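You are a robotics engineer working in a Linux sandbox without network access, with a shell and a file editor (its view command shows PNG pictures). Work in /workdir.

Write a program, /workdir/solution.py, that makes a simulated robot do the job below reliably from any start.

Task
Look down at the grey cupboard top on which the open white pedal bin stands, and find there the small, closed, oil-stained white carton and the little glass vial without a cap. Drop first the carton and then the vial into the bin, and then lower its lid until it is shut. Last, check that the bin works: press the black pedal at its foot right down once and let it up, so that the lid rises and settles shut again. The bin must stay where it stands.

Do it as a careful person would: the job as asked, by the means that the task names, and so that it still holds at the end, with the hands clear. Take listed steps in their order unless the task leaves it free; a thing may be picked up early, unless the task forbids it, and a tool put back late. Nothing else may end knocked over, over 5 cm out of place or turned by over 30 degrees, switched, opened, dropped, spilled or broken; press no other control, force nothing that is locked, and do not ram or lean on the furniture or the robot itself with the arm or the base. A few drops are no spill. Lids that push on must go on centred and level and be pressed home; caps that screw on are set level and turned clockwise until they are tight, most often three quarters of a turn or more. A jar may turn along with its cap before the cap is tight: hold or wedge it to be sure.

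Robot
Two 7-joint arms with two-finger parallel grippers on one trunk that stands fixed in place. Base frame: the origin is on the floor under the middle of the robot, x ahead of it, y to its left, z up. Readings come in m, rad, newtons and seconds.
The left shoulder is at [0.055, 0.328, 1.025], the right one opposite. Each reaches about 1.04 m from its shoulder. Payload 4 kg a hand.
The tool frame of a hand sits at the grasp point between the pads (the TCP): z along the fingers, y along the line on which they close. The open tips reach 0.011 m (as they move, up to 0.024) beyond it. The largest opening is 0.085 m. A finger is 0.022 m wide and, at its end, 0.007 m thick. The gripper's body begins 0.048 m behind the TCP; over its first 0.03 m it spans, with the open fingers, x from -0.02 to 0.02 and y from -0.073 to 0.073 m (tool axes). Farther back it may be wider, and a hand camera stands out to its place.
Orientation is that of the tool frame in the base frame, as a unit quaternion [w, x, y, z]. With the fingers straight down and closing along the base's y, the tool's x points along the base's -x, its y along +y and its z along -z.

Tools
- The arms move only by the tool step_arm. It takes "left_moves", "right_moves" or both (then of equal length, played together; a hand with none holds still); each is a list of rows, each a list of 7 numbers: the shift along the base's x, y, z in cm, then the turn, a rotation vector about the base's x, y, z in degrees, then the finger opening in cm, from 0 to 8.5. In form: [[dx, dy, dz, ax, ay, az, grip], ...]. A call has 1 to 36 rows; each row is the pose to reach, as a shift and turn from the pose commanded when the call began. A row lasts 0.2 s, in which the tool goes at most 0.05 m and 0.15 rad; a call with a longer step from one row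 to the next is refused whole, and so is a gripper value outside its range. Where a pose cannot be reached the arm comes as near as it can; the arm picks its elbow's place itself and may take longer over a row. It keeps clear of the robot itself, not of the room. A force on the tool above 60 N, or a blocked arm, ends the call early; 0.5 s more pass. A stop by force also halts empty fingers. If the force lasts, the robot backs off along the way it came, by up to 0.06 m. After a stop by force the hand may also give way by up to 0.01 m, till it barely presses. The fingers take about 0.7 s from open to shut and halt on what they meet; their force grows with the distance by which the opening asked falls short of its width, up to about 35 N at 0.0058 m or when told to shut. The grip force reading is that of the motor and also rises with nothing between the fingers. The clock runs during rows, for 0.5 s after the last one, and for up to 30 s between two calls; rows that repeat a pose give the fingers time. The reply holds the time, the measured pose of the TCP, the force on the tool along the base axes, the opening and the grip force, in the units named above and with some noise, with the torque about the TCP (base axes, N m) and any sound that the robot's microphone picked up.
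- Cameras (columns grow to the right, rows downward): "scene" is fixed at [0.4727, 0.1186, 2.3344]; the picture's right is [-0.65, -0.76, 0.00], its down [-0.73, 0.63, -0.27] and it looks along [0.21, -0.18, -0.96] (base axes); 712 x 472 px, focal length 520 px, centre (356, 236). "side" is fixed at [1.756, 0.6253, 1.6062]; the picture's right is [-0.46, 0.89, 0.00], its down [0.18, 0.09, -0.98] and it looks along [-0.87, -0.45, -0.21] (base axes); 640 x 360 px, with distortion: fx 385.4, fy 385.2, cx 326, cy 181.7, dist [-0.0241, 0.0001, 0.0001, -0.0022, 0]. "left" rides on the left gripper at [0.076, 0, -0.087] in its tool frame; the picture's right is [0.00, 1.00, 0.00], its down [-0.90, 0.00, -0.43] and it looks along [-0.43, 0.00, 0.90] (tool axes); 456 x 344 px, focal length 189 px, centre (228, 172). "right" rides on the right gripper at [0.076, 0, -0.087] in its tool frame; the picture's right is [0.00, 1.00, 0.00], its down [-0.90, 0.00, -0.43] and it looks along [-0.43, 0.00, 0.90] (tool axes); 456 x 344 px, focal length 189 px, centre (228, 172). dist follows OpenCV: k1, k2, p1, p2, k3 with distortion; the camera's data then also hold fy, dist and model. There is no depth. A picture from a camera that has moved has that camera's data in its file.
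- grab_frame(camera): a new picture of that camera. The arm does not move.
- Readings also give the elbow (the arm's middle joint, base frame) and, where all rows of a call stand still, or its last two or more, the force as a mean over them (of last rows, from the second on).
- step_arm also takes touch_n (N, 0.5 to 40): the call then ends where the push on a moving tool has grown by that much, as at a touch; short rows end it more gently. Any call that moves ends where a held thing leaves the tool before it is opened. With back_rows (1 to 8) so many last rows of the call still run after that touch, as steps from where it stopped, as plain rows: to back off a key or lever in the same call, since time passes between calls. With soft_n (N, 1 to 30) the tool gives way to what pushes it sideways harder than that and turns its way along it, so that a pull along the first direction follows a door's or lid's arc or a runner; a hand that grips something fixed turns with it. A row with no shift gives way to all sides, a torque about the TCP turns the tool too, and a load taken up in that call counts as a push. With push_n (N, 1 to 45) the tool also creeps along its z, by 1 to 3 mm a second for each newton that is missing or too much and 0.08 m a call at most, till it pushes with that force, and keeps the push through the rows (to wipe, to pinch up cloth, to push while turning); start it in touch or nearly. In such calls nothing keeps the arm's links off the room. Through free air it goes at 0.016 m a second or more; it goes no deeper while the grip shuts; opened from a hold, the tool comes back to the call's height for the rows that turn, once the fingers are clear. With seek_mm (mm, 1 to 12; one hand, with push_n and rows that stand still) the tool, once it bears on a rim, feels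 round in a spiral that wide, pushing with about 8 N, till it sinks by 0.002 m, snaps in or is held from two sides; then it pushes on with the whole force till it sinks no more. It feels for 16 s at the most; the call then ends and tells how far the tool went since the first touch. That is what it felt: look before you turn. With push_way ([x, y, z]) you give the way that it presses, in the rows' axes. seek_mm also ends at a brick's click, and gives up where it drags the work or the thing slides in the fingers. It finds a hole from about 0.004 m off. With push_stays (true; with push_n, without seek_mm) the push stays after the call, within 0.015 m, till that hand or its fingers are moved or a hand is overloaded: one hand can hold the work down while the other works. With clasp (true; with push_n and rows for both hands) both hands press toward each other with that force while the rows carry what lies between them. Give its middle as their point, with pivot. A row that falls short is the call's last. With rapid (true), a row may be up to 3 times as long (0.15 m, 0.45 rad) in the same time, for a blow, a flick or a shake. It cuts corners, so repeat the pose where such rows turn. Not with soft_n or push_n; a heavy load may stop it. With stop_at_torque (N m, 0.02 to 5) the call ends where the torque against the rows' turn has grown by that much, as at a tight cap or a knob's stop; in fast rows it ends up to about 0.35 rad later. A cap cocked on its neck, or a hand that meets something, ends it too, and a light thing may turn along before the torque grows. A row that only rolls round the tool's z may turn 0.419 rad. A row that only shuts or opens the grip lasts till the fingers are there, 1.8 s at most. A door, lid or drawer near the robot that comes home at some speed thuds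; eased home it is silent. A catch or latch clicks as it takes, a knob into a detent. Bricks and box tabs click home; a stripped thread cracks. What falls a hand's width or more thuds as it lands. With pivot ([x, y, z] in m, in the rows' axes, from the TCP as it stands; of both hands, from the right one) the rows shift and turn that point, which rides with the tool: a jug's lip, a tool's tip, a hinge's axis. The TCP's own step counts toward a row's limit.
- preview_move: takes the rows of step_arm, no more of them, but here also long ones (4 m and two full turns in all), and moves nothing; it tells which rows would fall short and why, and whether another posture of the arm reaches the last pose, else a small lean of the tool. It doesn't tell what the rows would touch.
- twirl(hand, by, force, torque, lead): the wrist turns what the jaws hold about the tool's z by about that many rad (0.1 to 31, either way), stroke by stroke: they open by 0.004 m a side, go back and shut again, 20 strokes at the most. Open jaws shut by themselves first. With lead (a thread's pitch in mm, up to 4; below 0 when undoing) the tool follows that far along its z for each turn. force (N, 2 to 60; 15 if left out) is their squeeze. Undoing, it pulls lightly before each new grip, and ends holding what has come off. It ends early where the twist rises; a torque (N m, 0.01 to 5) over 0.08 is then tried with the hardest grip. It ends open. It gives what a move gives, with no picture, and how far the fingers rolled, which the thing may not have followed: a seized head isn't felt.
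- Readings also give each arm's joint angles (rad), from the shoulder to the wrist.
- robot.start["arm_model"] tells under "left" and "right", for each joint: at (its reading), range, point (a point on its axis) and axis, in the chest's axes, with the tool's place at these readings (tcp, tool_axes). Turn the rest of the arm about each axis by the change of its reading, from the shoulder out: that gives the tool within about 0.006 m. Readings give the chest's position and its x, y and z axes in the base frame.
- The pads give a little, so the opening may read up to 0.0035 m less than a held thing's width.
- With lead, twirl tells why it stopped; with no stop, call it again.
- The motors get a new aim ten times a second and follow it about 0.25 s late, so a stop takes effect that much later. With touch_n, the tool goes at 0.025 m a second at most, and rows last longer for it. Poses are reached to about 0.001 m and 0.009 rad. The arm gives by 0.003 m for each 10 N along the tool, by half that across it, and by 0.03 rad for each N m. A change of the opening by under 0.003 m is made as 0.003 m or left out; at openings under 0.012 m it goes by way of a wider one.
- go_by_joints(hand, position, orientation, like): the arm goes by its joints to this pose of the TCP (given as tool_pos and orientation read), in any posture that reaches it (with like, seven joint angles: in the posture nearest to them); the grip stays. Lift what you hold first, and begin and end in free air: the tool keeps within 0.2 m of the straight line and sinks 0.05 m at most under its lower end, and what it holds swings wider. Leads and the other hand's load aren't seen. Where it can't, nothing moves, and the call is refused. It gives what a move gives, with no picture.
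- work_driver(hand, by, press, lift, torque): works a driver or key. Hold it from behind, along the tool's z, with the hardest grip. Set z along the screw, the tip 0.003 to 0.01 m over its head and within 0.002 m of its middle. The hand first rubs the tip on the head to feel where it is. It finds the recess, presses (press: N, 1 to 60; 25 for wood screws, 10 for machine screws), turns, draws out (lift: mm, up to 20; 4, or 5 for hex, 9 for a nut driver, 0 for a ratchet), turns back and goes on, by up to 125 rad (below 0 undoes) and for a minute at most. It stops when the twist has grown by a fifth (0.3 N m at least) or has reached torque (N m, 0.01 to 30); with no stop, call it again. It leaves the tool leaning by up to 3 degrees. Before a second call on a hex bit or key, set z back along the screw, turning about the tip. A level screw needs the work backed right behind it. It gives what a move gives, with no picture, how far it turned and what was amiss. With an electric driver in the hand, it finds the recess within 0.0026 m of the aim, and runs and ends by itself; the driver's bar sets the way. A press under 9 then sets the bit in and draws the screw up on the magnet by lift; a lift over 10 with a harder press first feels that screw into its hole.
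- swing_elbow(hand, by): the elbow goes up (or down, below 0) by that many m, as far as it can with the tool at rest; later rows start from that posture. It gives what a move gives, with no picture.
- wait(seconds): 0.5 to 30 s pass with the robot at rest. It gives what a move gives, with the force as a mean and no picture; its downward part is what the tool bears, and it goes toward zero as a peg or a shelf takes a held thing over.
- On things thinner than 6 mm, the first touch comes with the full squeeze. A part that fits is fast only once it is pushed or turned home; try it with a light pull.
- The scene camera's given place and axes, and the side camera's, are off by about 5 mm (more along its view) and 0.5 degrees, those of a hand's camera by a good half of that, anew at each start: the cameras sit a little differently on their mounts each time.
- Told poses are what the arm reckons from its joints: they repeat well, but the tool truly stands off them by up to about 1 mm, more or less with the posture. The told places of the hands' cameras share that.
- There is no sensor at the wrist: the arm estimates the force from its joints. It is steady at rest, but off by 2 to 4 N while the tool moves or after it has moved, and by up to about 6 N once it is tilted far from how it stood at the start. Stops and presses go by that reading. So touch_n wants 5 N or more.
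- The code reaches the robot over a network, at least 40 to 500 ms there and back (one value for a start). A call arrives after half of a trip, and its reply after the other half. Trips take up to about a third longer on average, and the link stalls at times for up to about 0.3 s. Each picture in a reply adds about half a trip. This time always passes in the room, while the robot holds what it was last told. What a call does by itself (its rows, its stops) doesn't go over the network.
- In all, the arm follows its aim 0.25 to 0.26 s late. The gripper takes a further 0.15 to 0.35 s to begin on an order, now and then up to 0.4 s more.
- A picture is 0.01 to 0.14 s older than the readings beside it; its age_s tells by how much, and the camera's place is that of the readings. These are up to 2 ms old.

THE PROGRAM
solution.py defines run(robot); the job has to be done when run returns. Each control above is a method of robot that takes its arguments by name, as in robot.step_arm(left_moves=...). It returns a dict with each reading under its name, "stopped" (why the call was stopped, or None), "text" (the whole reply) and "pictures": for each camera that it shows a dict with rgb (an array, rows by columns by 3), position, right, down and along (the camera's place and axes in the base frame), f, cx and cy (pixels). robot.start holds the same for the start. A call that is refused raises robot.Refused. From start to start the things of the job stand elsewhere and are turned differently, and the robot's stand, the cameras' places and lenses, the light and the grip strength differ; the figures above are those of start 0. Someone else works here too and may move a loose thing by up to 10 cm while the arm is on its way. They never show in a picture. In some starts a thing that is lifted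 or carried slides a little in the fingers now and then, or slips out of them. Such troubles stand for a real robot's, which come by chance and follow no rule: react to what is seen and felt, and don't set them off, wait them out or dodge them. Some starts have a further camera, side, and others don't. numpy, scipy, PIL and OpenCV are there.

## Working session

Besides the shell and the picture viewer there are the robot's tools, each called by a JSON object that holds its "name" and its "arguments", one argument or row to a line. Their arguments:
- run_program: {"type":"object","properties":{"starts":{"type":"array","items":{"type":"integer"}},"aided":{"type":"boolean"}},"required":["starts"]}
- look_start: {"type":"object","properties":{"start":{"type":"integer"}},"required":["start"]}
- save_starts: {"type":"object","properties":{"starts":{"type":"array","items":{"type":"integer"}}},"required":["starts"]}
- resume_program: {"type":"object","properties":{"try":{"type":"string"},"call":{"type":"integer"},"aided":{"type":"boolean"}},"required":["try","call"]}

Start 0 reads:
clock: 0.0
left_tool_pos: [0.3735, 0.3354, 1.1297]
left_orientation: [0.0, 0.0, 1.0, 0.0]
left_contact_force: [0.0, 0.0, 0.0]
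left_wrist_torque: [0.0, 0.0, 0.0]
left_width: 0.0852
left_grasp_force: 0.1
left_joint angles: [-1.859, -0.257, -1.454, 1.567, -0.255, 1.604, -2.742]
left_elbow: [0.082, 0.2189, 1.4301]
right_tool_pos: [0.3739, -0.3351, 1.1296]
right_orientation: [0.001, -0.001, 1.0, 0.001]
right_contact_force: [0.0, 0.0, 0.0]
right_wrist_torque: [0.0, 0.0, 0.0]
right_width: 0.0852
right_grasp_force: 0.0
right_joint angles: [-1.915, -0.384, -1.332, 1.567, -0.375, 1.662, -2.574]
right_elbow: [0.1049, -0.1729, 1.4131]
chest position: [-0.0001, -0.0002, 1.0249]
chest axes: [[1.0, 0.0, 0.0], [0.0, 1.0, 0.0], [0.0, 0.0, 1.0]]
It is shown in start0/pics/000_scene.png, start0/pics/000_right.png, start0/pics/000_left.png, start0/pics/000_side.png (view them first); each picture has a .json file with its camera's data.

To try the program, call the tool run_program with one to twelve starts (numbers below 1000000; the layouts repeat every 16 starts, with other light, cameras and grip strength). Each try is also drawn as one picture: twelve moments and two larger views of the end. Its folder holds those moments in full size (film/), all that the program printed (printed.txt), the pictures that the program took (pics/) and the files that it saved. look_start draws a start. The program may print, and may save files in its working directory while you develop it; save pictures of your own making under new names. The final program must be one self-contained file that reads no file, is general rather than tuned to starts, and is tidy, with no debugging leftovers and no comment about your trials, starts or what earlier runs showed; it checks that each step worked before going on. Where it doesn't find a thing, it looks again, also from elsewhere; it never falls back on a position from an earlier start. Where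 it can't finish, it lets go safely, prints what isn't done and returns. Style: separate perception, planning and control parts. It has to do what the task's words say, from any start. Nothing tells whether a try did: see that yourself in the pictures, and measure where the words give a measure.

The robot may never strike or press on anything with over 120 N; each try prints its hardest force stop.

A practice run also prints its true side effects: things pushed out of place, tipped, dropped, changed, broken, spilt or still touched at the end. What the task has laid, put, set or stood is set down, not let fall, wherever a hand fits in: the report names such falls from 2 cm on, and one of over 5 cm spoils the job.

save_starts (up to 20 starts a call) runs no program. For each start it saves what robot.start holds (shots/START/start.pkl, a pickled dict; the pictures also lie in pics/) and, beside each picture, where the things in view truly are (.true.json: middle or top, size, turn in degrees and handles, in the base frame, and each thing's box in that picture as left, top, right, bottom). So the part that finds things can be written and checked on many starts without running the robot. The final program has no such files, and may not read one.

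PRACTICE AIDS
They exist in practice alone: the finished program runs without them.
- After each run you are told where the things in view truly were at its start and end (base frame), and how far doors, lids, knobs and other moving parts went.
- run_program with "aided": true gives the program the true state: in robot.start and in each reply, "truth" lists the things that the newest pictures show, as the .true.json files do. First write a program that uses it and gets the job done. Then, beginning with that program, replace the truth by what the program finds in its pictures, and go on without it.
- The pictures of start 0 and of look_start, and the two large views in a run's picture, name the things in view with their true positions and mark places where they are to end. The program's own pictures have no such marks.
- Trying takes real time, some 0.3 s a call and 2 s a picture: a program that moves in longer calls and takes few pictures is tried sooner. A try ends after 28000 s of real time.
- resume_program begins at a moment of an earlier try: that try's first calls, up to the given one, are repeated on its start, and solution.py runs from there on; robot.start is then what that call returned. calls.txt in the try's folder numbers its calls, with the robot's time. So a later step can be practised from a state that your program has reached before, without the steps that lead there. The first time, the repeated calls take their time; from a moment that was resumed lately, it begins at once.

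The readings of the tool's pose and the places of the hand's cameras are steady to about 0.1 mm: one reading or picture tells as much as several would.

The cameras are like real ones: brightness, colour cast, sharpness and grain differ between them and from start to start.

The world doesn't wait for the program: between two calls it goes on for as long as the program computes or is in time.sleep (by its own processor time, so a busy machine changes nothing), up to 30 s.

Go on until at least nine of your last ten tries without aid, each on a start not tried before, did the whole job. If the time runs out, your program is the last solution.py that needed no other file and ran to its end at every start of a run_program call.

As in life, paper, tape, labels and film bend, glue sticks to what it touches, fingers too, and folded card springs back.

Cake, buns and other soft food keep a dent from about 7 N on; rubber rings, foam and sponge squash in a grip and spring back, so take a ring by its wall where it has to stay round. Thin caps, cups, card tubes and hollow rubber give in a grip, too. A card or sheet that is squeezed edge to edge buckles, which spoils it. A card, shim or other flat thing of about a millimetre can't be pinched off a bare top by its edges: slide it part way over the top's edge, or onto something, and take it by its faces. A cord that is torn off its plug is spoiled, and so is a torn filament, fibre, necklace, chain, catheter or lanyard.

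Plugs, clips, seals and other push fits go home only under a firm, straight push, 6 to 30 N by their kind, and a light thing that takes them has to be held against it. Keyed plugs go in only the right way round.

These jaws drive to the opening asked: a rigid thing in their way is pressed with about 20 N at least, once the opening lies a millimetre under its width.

```bash
cd /workdir; ls -laR . | head -50; cat start0/pics/*.json
```

```text
.:
total 16
drwxr-xr-x  4 agent agent 4096 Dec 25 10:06 .
drwxr-xr-x 22 root  root  4096 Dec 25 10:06 ..
drwxr-xr-x  2 agent agent 4096 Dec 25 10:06 pics
drwxr-xr-x  3 agent agent 4096 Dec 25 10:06 start0

./pics:
total 8
drwxr-xr-x 2 agent agent 4096 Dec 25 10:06 .
drwxr-xr-x 4 agent agent 4096 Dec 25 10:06 ..

./start0:
total 12
drwxr-xr-x 3 agent agent 4096 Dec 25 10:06 .
drwxr-xr-x 4 agent agent 4096 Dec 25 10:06 ..
drwxr-xr-x 2 agent agent 4096 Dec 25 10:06 pics

./start0/pics:
total 1212
drwxr-xr-x 2 agent agent   4096 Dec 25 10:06 .
drwxr-xr-x 3 agent agent   4096 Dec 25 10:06 ..
-rw-r--r-- 1 agent agent    195 Jan  1  1970 000_left.json
-rw-r--r-- 1 agent agent 196575 Jan  1  1970 000_left.png
-rw-r--r-- 1 agent agent    196 Jan  1  1970 000_right.json
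-rw-r--r-- 1 agent agent 194585 Jan  1  1970 000_right.png
-rw-r--r-- 1 agent agent    199 Jan  1  1970 000_scene.json
-rw-r--r-- 1 agent agent 463959 Jan  1  1970 000_scene.png
-rw-r--r-- 1 agent agent    273 Jan  1  1970 000_side.json
-rw-r--r-- 1 agent agent 355869 Jan  1  1970 000_side.png
{"position": [0.2976, 0.3358, 1.2167], "right": [-0.0011, 1.0, 0.0012], "down": [0.9027, 0.0005, 0.4302], "along": [0.4302, 0.0016, -0.9027], "f": 188.8, "cx": 228.0, "cy": 172.0, "age_s": 0.025}{"position": [0.2967, -0.3356, 1.2168], "right": [-0.0017, 1.0, 0.0023], "down": [0.9021, 0.0005, 0.4315], "along": [0.4315, 0.0028, -0.9021], "f": 188.8, "cx": 228.0, "cy": 172.0, "age_s": 0.034}{"position": [0.4727, 0.1186, 2.3344], "right": [-0.6495, -0.7603, 0.0], "down": [-0.7321, 0.6255, -0.2698], "along": [0.2052, -0.1753, -0.9629], "f": 520.3, "cx": 356.0, "cy": 236.0, "age_s": 0.115}{"position": [1.756, 0.6253, 1.6062], "right": [-0.4568, 0.8896, 0.0], "down": [0.1842, 0.0946, -0.9783], "along": [-0.8703, -0.4469, -0.207], "f": 385.4, "cx": 326.0, "cy": 181.7, "fy": 385.2, "dist": [-0.0241, 0.0001, 0.0001, -0.0022, 0], "model": "radial", "age_s": 0.1}
```

View /workdir/start0/pics/000_scene.png

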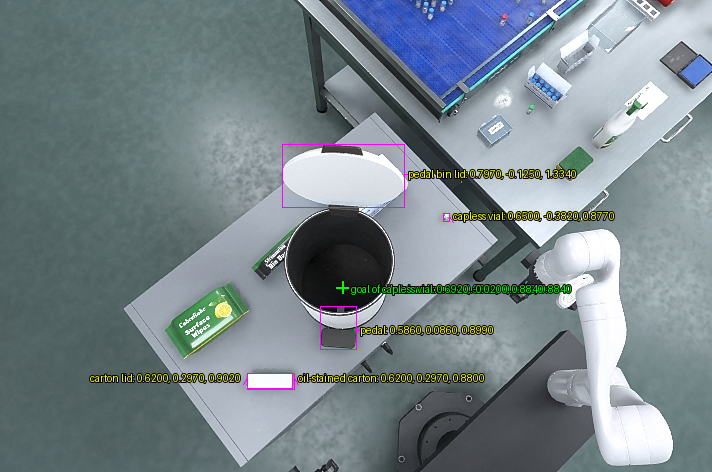

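View /workdir/start0/pics/000_right.png

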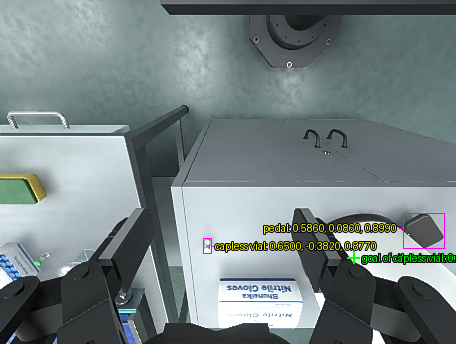

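View /workdir/start0/pics/000_left.png

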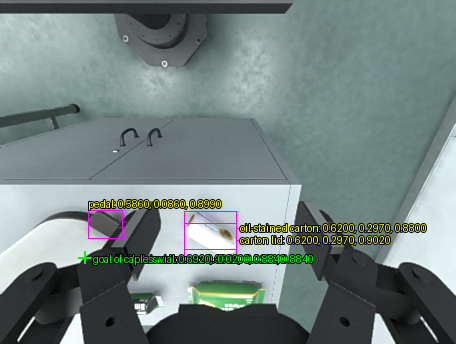

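View /workdir/start0/pics/000_side.png

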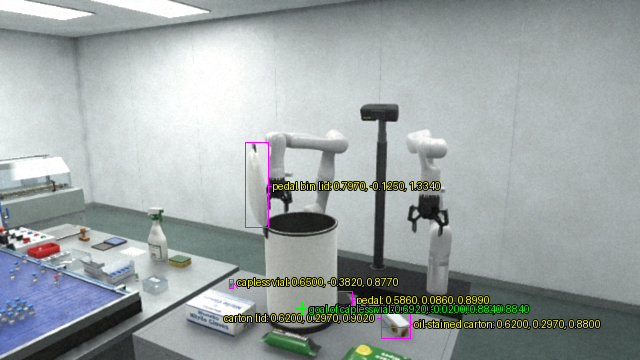

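{"name": "save_starts", "arguments": {
  "starts": [0,1,2,3,4,5,6,7,8,9,10,11,12,13,14,15,16,17,18,19]
}}

```text
shots/0: start.pkl, pics/000_scene.true.json, pics/000_right.true.json, pics/000_left.true.json, pics/000_side.true.json
shots/1: start.pkl, pics/000_scene.true.json, pics/000_right.true.json, pics/000_left.true.json, pics/000_side.true.json
shots/2: start.pkl, pics/000_scene.true.json, pics/000_right.true.json, pics/000_left.true.json, pics/000_side.true.json
shots/3: start.pkl, pics/000_scene.true.json, pics/000_right.true.json, pics/000_left.true.json, pics/000_side.true.json
shots/4: start.pkl, pics/000_scene.true.json, pics/000_right.true.json, pics/000_left.true.json, pics/000_side.true.json
shots/5: start.pkl, pics/000_scene.true.json, pics/000_right.true.json, pics/000_left.true.json, pics/000_side.true.json
shots/6: start.pkl, pics/000_scene.true.json, pics/000_right.true.json, pics/000_left.true.json, pics/000_side.true.json
shots/7: start.pkl, pics/000_scene.true.json, pics/000_right.true.json, pics/000_left.true.json, pics/000_side.true.json
shots/8: start.pkl, pics/000_scene.true.json, pics/000_right.true.json, pics/000_left.true.json, pics/000_side.true.json
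shots/9: start.pkl, pics/000_scene.true.json, pics/000_right.true.json, pics/000_left.true.json, pics/000_side.true.json
shots/10: start.pkl, pics/000_scene.true.json, pics/000_right.true.json, pics/000_left.true.json, pics/000_side.true.json
shots/11: start.pkl, pics/000_scene.true.json, pics/000_right.true.json, pics/000_left.true.json, pics/000_side.true.json
shots/12: start.pkl, pics/000_scene.true.json, pics/000_right.true.json, pics/000_left.true.json, pics/000_side.true.json
shots/13: start.pkl, pics/000_scene.true.json, pics/000_right.true.json, pics/000_left.true.json, pics/000_side.true.json
shots/14: start.pkl, pics/000_scene.true.json, pics/000_right.true.json, pics/000_left.true.json, pics/000_side.true.json
shots/15: start.pkl, pics/000_scene.true.json, pics/000_right.true.json, pics/000_left.true.json, pics/000_side.true.json
shots/16: start.pkl, pics/000_scene.true.json, pics/000_right.true.json, pics/000_left.true.json, pics/000_side.true.json
shots/17: start.pkl, pics/000_scene.true.json, pics/000_right.true.json, pics/000_left.true.json, pics/000_side.true.json
shots/18: start.pkl, pics/000_scene.true.json, pics/000_right.true.json, pics/000_left.true.json, pics/000_side.true.json
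shots/19: start.pkl, pics/000_scene.true.json, pics/000_right.true.json, pics/000_left.true.json, pics/000_side.true.json
```

```bash
cd /workdir; ls -R shots | head -40; nproc; free -g; python3 -c "import cv2, scipy, numpy, sys; print(cv2.__version__, scipy.__version__, numpy.__version__, sys.version)"; pip list 2>/dev/null
```

```text
shots:
0
1
10
11
12
13
14
15
16
17
18
19
2
3
4
5
6
7
8
9

shots/0:
pics
start.pkl

shots/0/pics:
000_left.json
000_left.png
000_left.true.json
000_right.json
000_right.png
000_right.true.json
000_scene.json
000_scene.png
000_scene.true.json
000_side.json
000_side.png
000_side.true.json

2
               total        used        free      shared  buff/cache   available
Mem:               3           0           3           0           0           3
Swap:              0           0           0
4.12.0 1.16.1 2.3.5 3.13.15 (main, Aug  5 2026, 12:25:43) [GCC 15.3.0]
```

```bash
cd /workdir; cat shots/0/pics/000_scene.true.json; echo; cat shots/0/pics/000_left.true.json; echo; python3 -c "
import pickle
s=pickle.load(open('shots/0/start.pkl','rb'))
for k,v in s.items():
    if k=='pictures':
        for c,p in v.items(): print(c,{a:(b.shape if a=='rgb' else b) for a,b in p.items()})
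    else: print(k,':',v)
"
```

```text
{"time_s": 0.0, "things": [{"name": "oil-stained carton", "centre": [0.62, 0.297, 0.88], "size": [0.038, 0.118, 0.041], "yaw": 140.0, "tilt": 0, "foot_top_z": [0.86, 0.901], "box": [247, 373, 294, 389]}, {"name": "bin", "top": [0.692, -0.02, 0.884], "size": [0.176, 0.176], "yaw": -135.0}, {"name": "capless vial", "centre": [0.65, -0.382, 0.877], "size": [0.016, 0.016, 0.034], "yaw": 141.0, "tilt": 0, "foot_top_z": [0.86, 0.894], "box": [443, 213, 449, 221]}, {"name": "pedal bin lid", "centre": [0.797, -0.125, 1.334], "handles": [[0.795, -0.123, 1.47]], "moves": "turns", "axis": [0.71, 0.71, 0.0], "pivot": [0.78, -0.108, 1.209], "now": 94.0, "shut_open": [0.0, 94.0], "box": [282, 144, 404, 207]}, {"name": "pedal", "centre": [0.586, 0.086, 0.899], "handles": [[0.584, 0.088, 0.904]], "moves": "turns", "axis": [-0.71, -0.71, 0.0], "pivot": [0.759, -0.087, 0.896], "now": -0.0, "shut_open": [0.0, 6.0], "box": [320, 306, 356, 349]}, {"name": "carton lid", "centre": [0.62, 0.297, 0.902], "handles": [[0.632, 0.287, 0.902]], "moves": "turns", "axis": [-0.65, -0.76, 0.0], "pivot": [0.606, 0.309, 0.902], "now": -0.0, "shut_open": [0.0, 165.0], "box": [247, 373, 292, 388]}]}
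{"time_s": 0.0, "things": [{"name": "oil-stained carton", "centre": [0.62, 0.297, 0.88], "size": [0.038, 0.118, 0.041], "yaw": 140.0, "tilt": 0, "foot_top_z": [0.86, 0.901], "box": [184, 211, 236, 249]}, {"name": "bin", "top": [0.692, -0.02, 0.884], "size": [0.176, 0.176], "yaw": -135.0}, {"name": "capless vial", "centre": [0.65, -0.382, 0.877], "size": [0.016, 0.016, 0.034], "yaw": 141.0, "tilt": 0, "foot_top_z": [0.86, 0.894]}, {"name": "pedal bin lid", "centre": [0.797, -0.125, 1.334], "handles": [[0.795, -0.123, 1.47]], "moves": "turns", "axis": [0.71, 0.71, 0.0], "pivot": [0.78, -0.108, 1.209], "now": 94.0, "shut_open": [0.0, 94.0]}, {"name": "pedal", "centre": [0.586, 0.086, 0.899], "handles": [[0.584, 0.088, 0.904]], "moves": "turns", "axis": [-0.71, -0.71, 0.0], "pivot": [0.759, -0.087, 0.896], "now": -0.0, "shut_open": [0.0, 6.0], "box": [88, 210, 122, 238]}, {"name": "carton lid", "centre": [0.62, 0.297, 0.902], "handles": [[0.632, 0.287, 0.902]], "moves": "turns", "axis": [-0.65, -0.76, 0.0], "pivot": [0.606, 0.309, 0.902], "now": -0.0, "shut_open": [0.0, 165.0], "box": [184, 223, 236, 258]}]}
stopped : None
text : clock: 0.0
left_tool_pos: [0.3735, 0.3354, 1.1297]
left_orientation: [0.0, 0.0, 1.0, 0.0]
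left_contact_force: [0.0, 0.0, 0.0]
left_wrist_torque: [0.0, 0.0, 0.0]
left_width: 0.0852
left_grasp_force: 0.1
left_joint angles: [-1.859, -0.257, -1.454, 1.567, -0.255, 1.604, -2.742]
left_elbow: [0.082, 0.2189, 1.4301]
right_tool_pos: [0.3739, -0.3351, 1.1296]
right_orientation: [0.001, -0.001, 1.0, 0.001]
right_contact_force: [0.0, 0.0, 0.0]
right_wrist_torque: [0.0, 0.0, 0.0]
right_width: 0.0852
right_grasp_force: 0.0
right_joint angles: [-1.915, -0.384, -1.332, 1.567, -0.375, 1.662, -2.574]
right_elbow: [0.1049, -0.1729, 1.4131]
chest position: [-0.0001, -0.0002, 1.0249]
chest axes: [[1.0, 0.0, 0.0], [0.0, 1.0, 0.0], [0.0, 0.0, 1.0]]
clock : 0.0
left_tool_pos : [0.3735, 0.3354, 1.1297]
left_orientation : [0.0, 0.0, 1.0, 0.0]
left_contact_force : [0.0, 0.0, 0.0]
left_wrist_torque : [0.0, 0.0, 0.0]
left_width : 0.0852
left_grasp_force : 0.1
left_joint angles : [-1.859, -0.257, -1.454, 1.567, -0.255, 1.604, -2.742]
left_elbow : [0.082, 0.2189, 1.4301]
right_tool_pos : [0.3739, -0.3351, 1.1296]
right_orientation : [0.001, -0.001, 1.0, 0.001]
right_contact_force : [0.0, 0.0, 0.0]
right_wrist_torque : [0.0, 0.0, 0.0]
right_width : 0.0852
right_grasp_force : 0.0
right_joint angles : [-1.915, -0.384, -1.332, 1.567, -0.375, 1.662, -2.574]
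right_elbow : [0.1049, -0.1729, 1.4131]
chest position : [-0.0001, -0.0002, 1.0249]
chest axes : [[1.0, 0.0, 0.0], [0.0, 1.0, 0.0], [0.0, 0.0, 1.0]]
scene {'position': array([0.4727, 0.1186, 2.3344]), 'right': array([-0.6495, -0.7603,  0.    ]), 'down': array([-0.7321,  0.6255, -0.2698]), 'along': array([ 0.2052, -0.1753, -0.9629]), 'f': 520.3, 'cx': 356.0, 'cy': 236.0, 'age_s': 0.115, 'rgb': (472, 712, 3)}
right {'position': array([ 0.2967, -0.3356,  1.2168]), 'right': array([-0.0017,  1.    ,  0.0023]), 'down': array([9.021e-01, 5.000e-04, 4.315e-01]), 'along': array([ 0.4315,  0.0028, -0.9021]), 'f': 188.8, 'cx': 228.0, 'cy': 172.0, 'age_s': 0.034, 'rgb': (344, 456, 3)}
left {'position': array([0.2976, 0.3358, 1.2167]), 'right': array([-0.0011,  1.    ,  0.0012]), 'down': array([9.027e-01, 5.000e-04, 4.302e-01]), 'along': array([ 0.4302,  0.0016, -0.9027]), 'f': 188.8, 'cx': 228.0, 'cy': 172.0, 'age_s': 0.025, 'rgb': (344, 456, 3)}
side {'position': array([1.756 , 0.6253, 1.6062]), 'right': array([-0.4568,  0.8896,  0.    ]), 'down': array([ 0.1842,  0.0946, -0.9783]), 'along': array([-0.8703, -0.4469, -0.207 ]), 'f': 385.4, 'cx': 326.0, 'cy': 181.7, 'fy': 385.2, 'dist': array([-0.0241,  0.0001,  0.0001, -0.0022,  0.    ]), 'model': 'radial', 'age_s': 0.1, 'rgb': (360, 640, 3)}
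arm_model : {'left': {'at': [-1.8593, -0.25604, -1.45351, 1.56713, -0.25447, 1.60343, -2.74104], 'range': [[-3.05433, 3.05433], [-2.19911, 2.19911], [-3.05433, 3.05433], [0.03491, 2.53073], [-3.05433, 3.05433], [-2.04204, 2.04204], [-3.05433, 3.05433]], 'point': [[0.06, 0.33, -0.1284], [0.0548, 0.3285, 0.0], [0.0639, 0.2756, 0.2035], [0.0815, 0.2189, 0.4054], [0.2757, 0.2945, 0.4108], [0.3733, 0.3357, 0.4143], [0.3735, 0.3356, 0.2468]], 'axis': [[0.0, 0.0, -1.0], [-0.9587, -0.2845, 0.0], [0.072, -0.2427, 0.9674], [-0.3856, 0.8877, 0.2515], [0.9201, 0.3902, 0.0333], [-0.3904, 0.9206, -0.0001], [0.0007, 0.0002, -1.0]], 'slides': [False, False, False, False, False, False, False], 'tcp': [0.3736, 0.3356, 0.1048], 'tool_axes': [[-1.0, -0.0006, -0.0007], [-0.0006, 1.0, 0.0002], [0.0007, 0.0002, -1.0]]}, 'right': {'at': [-1.9141, -0.38345, -1.33099, 1.56818, -0.37594, 1.66138, -2.57506], 'range': [[-3.05433, 3.05433], [-2.19911, 2.19911], [-3.05433, 3.05433], [0.03491, 2.53073], [-3.05433, 3.05433], [-2.04204, 2.04204], [-3.05433, 3.05433]], 'point': [[0.06, -0.33, -0.1284], [0.0549, -0.3282, 0.0], [0.0754, -0.2519, 0.1951], [0.1053, -0.1729, 0.3879], [0.2839, -0.2792, 0.4046], [0.3731, -0.3356, 0.4143], [0.3735, -0.3352, 0.2468]], 'axis': [[0.0, 0.0, 1.0], [0.9416, -0.3367, 0.0], [-0.1259, -0.3522, -0.9274], [0.5269, 0.7683, -0.3634], [-0.8409, 0.5335, -0.0913], [0.5355, 0.8445, 0.0024], [-0.002, -0.0015, 1.0]], 'slides': [False, False, False, False, False, False, False], 'tcp': [0.3738, -0.335, 0.1048], 'tool_axes': [[-1.0, -0.0014, -0.002], [-0.0014, 1.0, 0.0015], [0.002, 0.0015, -1.0]]}}
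```

```bash
cd /workdir; mkdir -p v; cat > mont.py <<'E'
import pickle, numpy as np, cv2, sys
def load(i): return pickle.load(open(f'shots/{i}/start.pkl','rb'))
for g in range(4):
    ims=[]
    for i in range(4*g,4*g+4):
        im=load(i)['pictures']['scene']['rgb'][:,:,::-1].copy()
        cv2.putText(im,str(i),(5,25),0,0.9,(0,255,255),2); ims.append(im)
    cv2.imwrite(f'v/scene{g}.png',np.vstack([np.hstack(ims[:2]),np.hstack(ims[2:])]))
E
python3 mont.py
```

```text
(no output)
```

View /workdir/v/scene0.png

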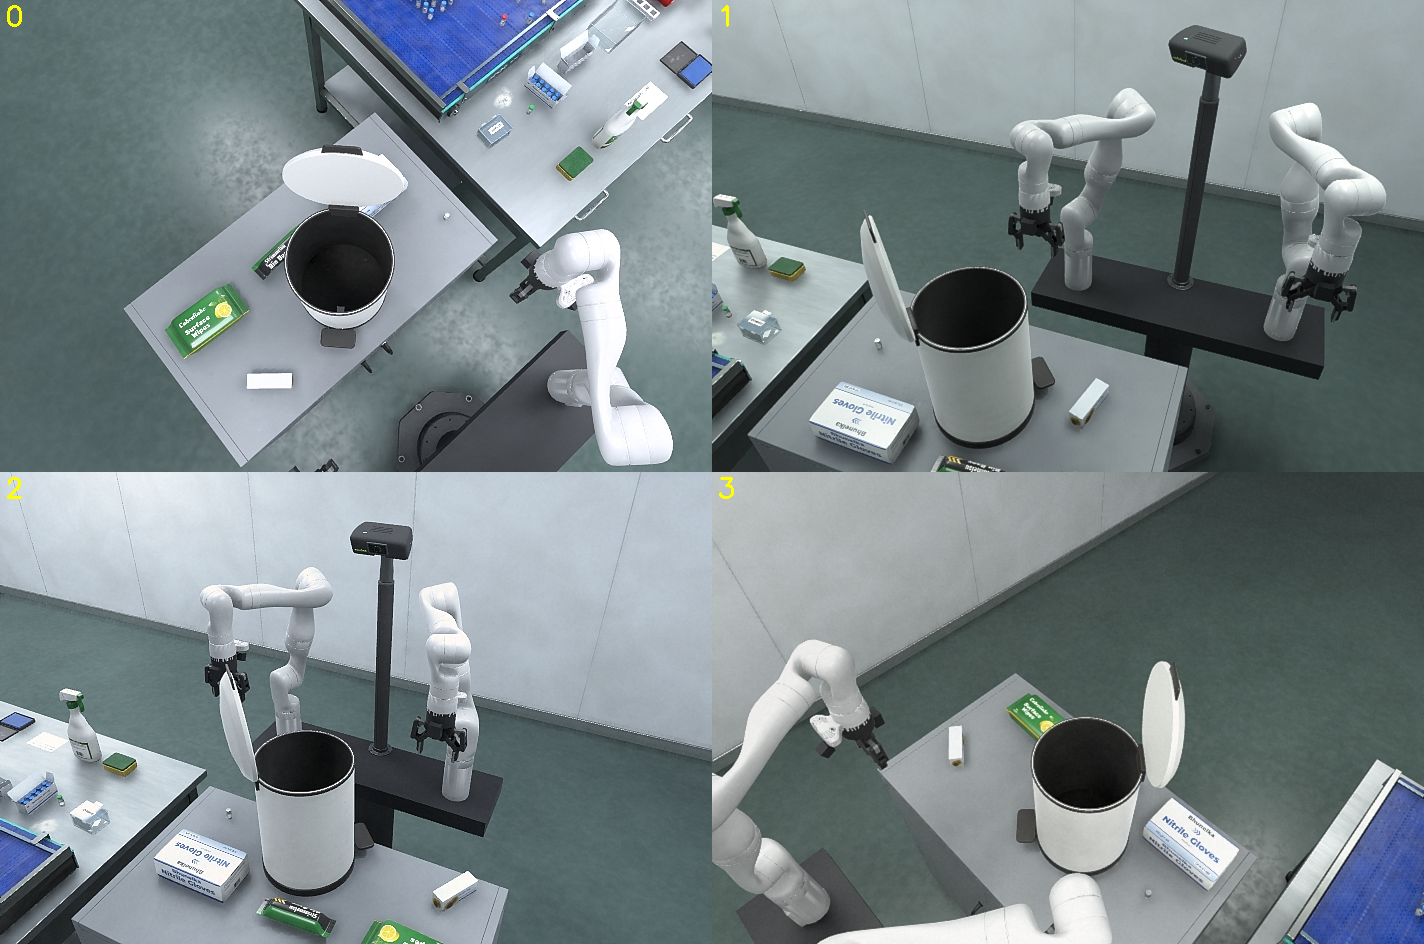

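View /workdir/v/scene1.png

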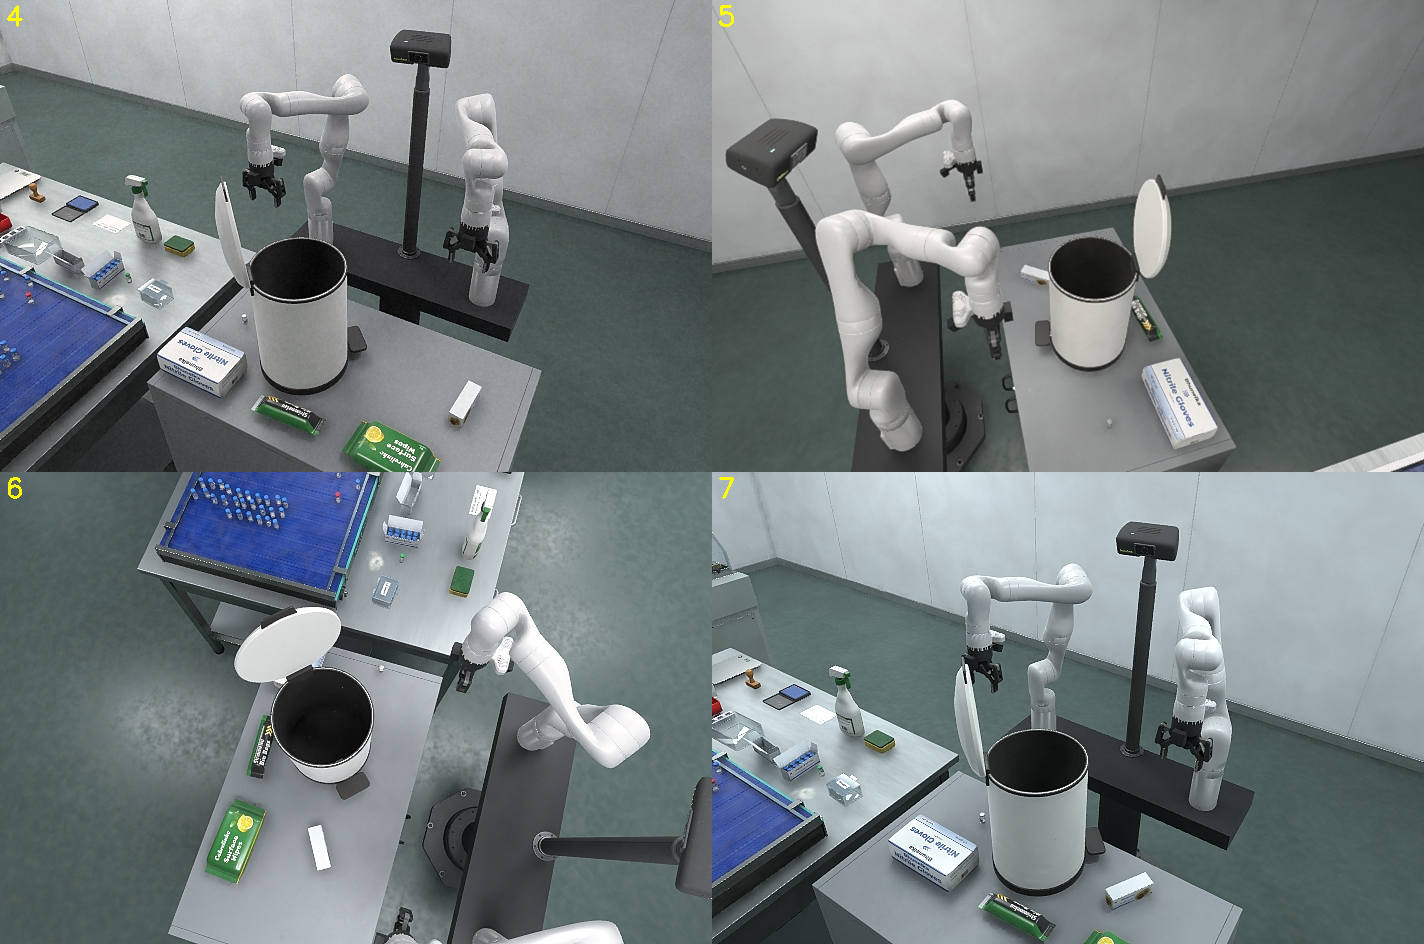

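View /workdir/v/scene2.png

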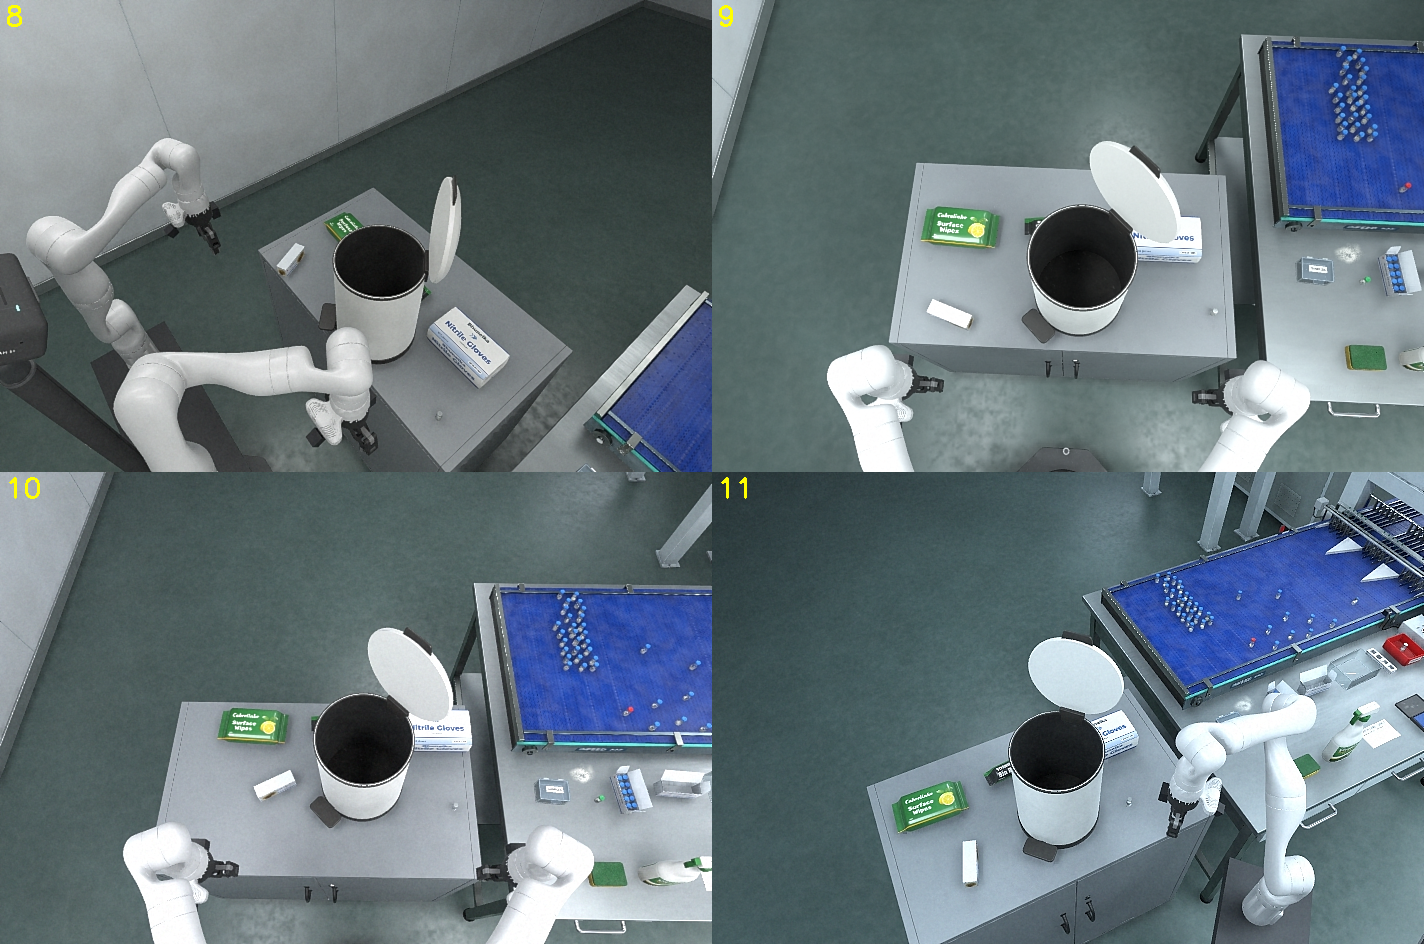

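View /workdir/v/scene3.png

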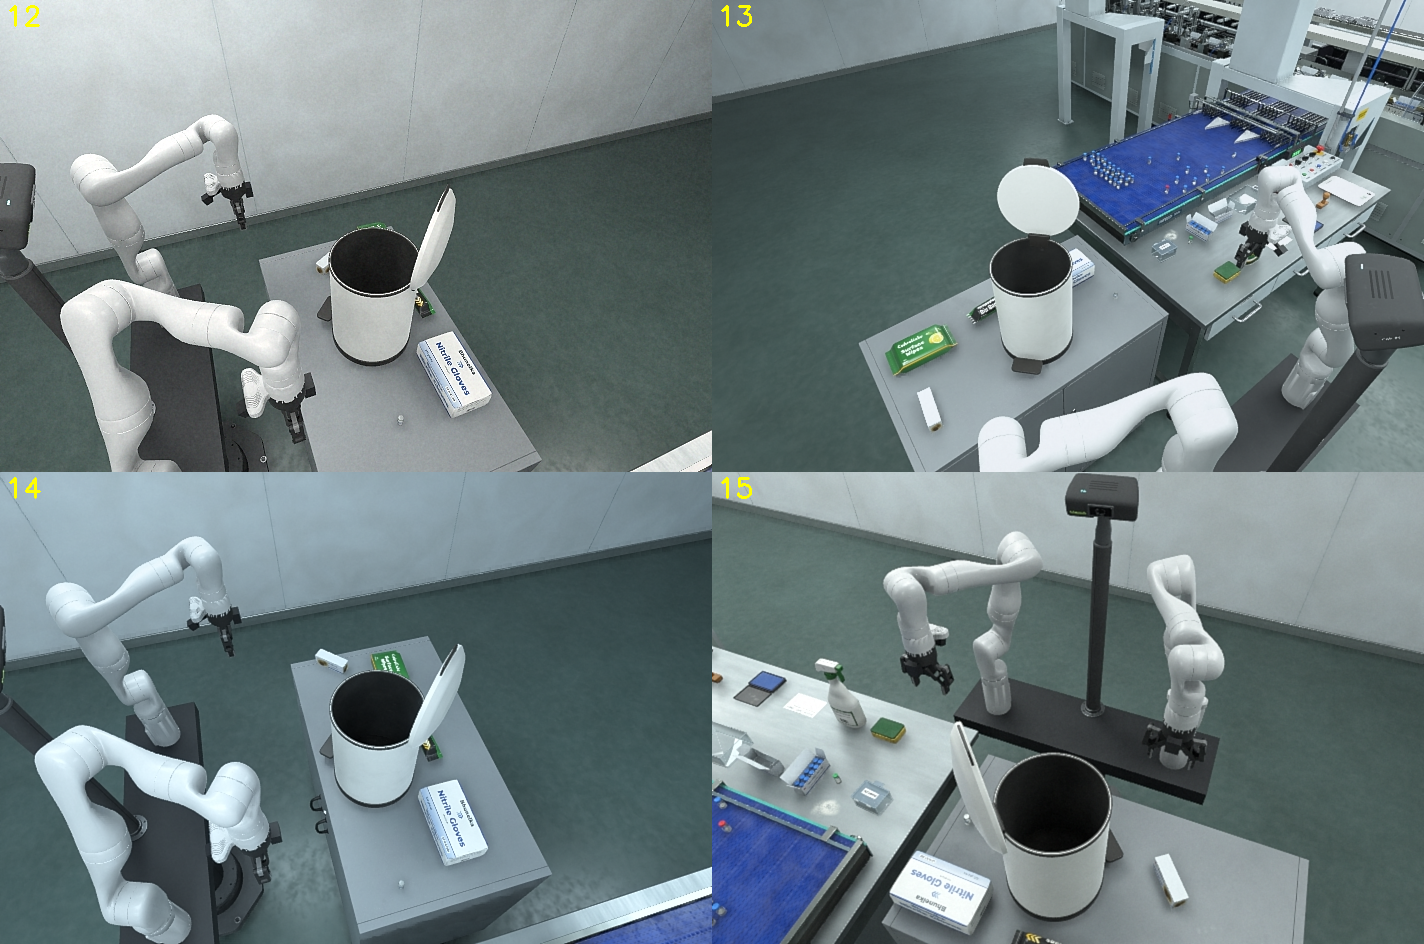

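```bash
cd /workdir; cat > tr.py <<'E'
import json,pickle,sys
for i in range(20):
    t={x['name']:x for x in json.load(open(f'shots/{i}/pics/000_scene.true.json'))['things']}
    s=pickle.load(open(f'shots/{i}/start.pkl','rb'))
    c,v,b,l,p=[t.get(k) for k in ['oil-stained carton','capless vial','bin','pedal bin lid','pedal']]
    print(i,'C',c['centre'],c['size'],c['yaw'],'V',v['centre'],v['size'],'B',b['top'],b['size'],b['yaw'])
    print('    L',l['centre'],l['handles'],l['pivot'],l['now'],'P',p['centre'],p['handles'],p['pivot'],p['shut_open'], [k for k in t if k not in ['oil-stained carton','capless vial','bin','pedal bin lid','pedal','carton lid']])
    print('    ',list(s['pictures']),s['pictures']['scene']['position'],s['pictures']['scene']['f'],s['pictures']['scene']['rgb'].shape,s['pictures']['left']['rgb'].shape,s['left_tool_pos'],s['chest position'])
E
python3 tr.py
```

```text
0 C [0.62, 0.297, 0.88] [0.038, 0.118, 0.041] 140.0 V [0.65, -0.382, 0.877] [0.016, 0.016, 0.034] B [0.692, -0.02, 0.884] [0.176, 0.176] -135.0
    L [0.797, -0.125, 1.334] [[0.795, -0.123, 1.47]] [0.78, -0.108, 1.209] 94.0 P [0.586, 0.086, 0.899] [[0.584, 0.088, 0.904]] [0.759, -0.087, 0.896] [0.0, 6.0] []
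     ['scene', 'right', 'left', 'side'] [0.4727 0.1186 2.3344] 520.3 (472, 712, 3) (344, 456, 3) [0.3735, 0.3354, 1.1297] [-0.0001, -0.0002, 1.0249]Traceback (most recent call last):
  File "/workdir/tr.py", line 6, in <module>
    print(i,'C',c['centre'],c['size'],c['yaw'],'V',v['centre'],v['size'],'B',b['top'],b['size'],b['yaw'])
                                                                             ~^^^^^^^
TypeError: 'NoneType' object is not subscriptable
```

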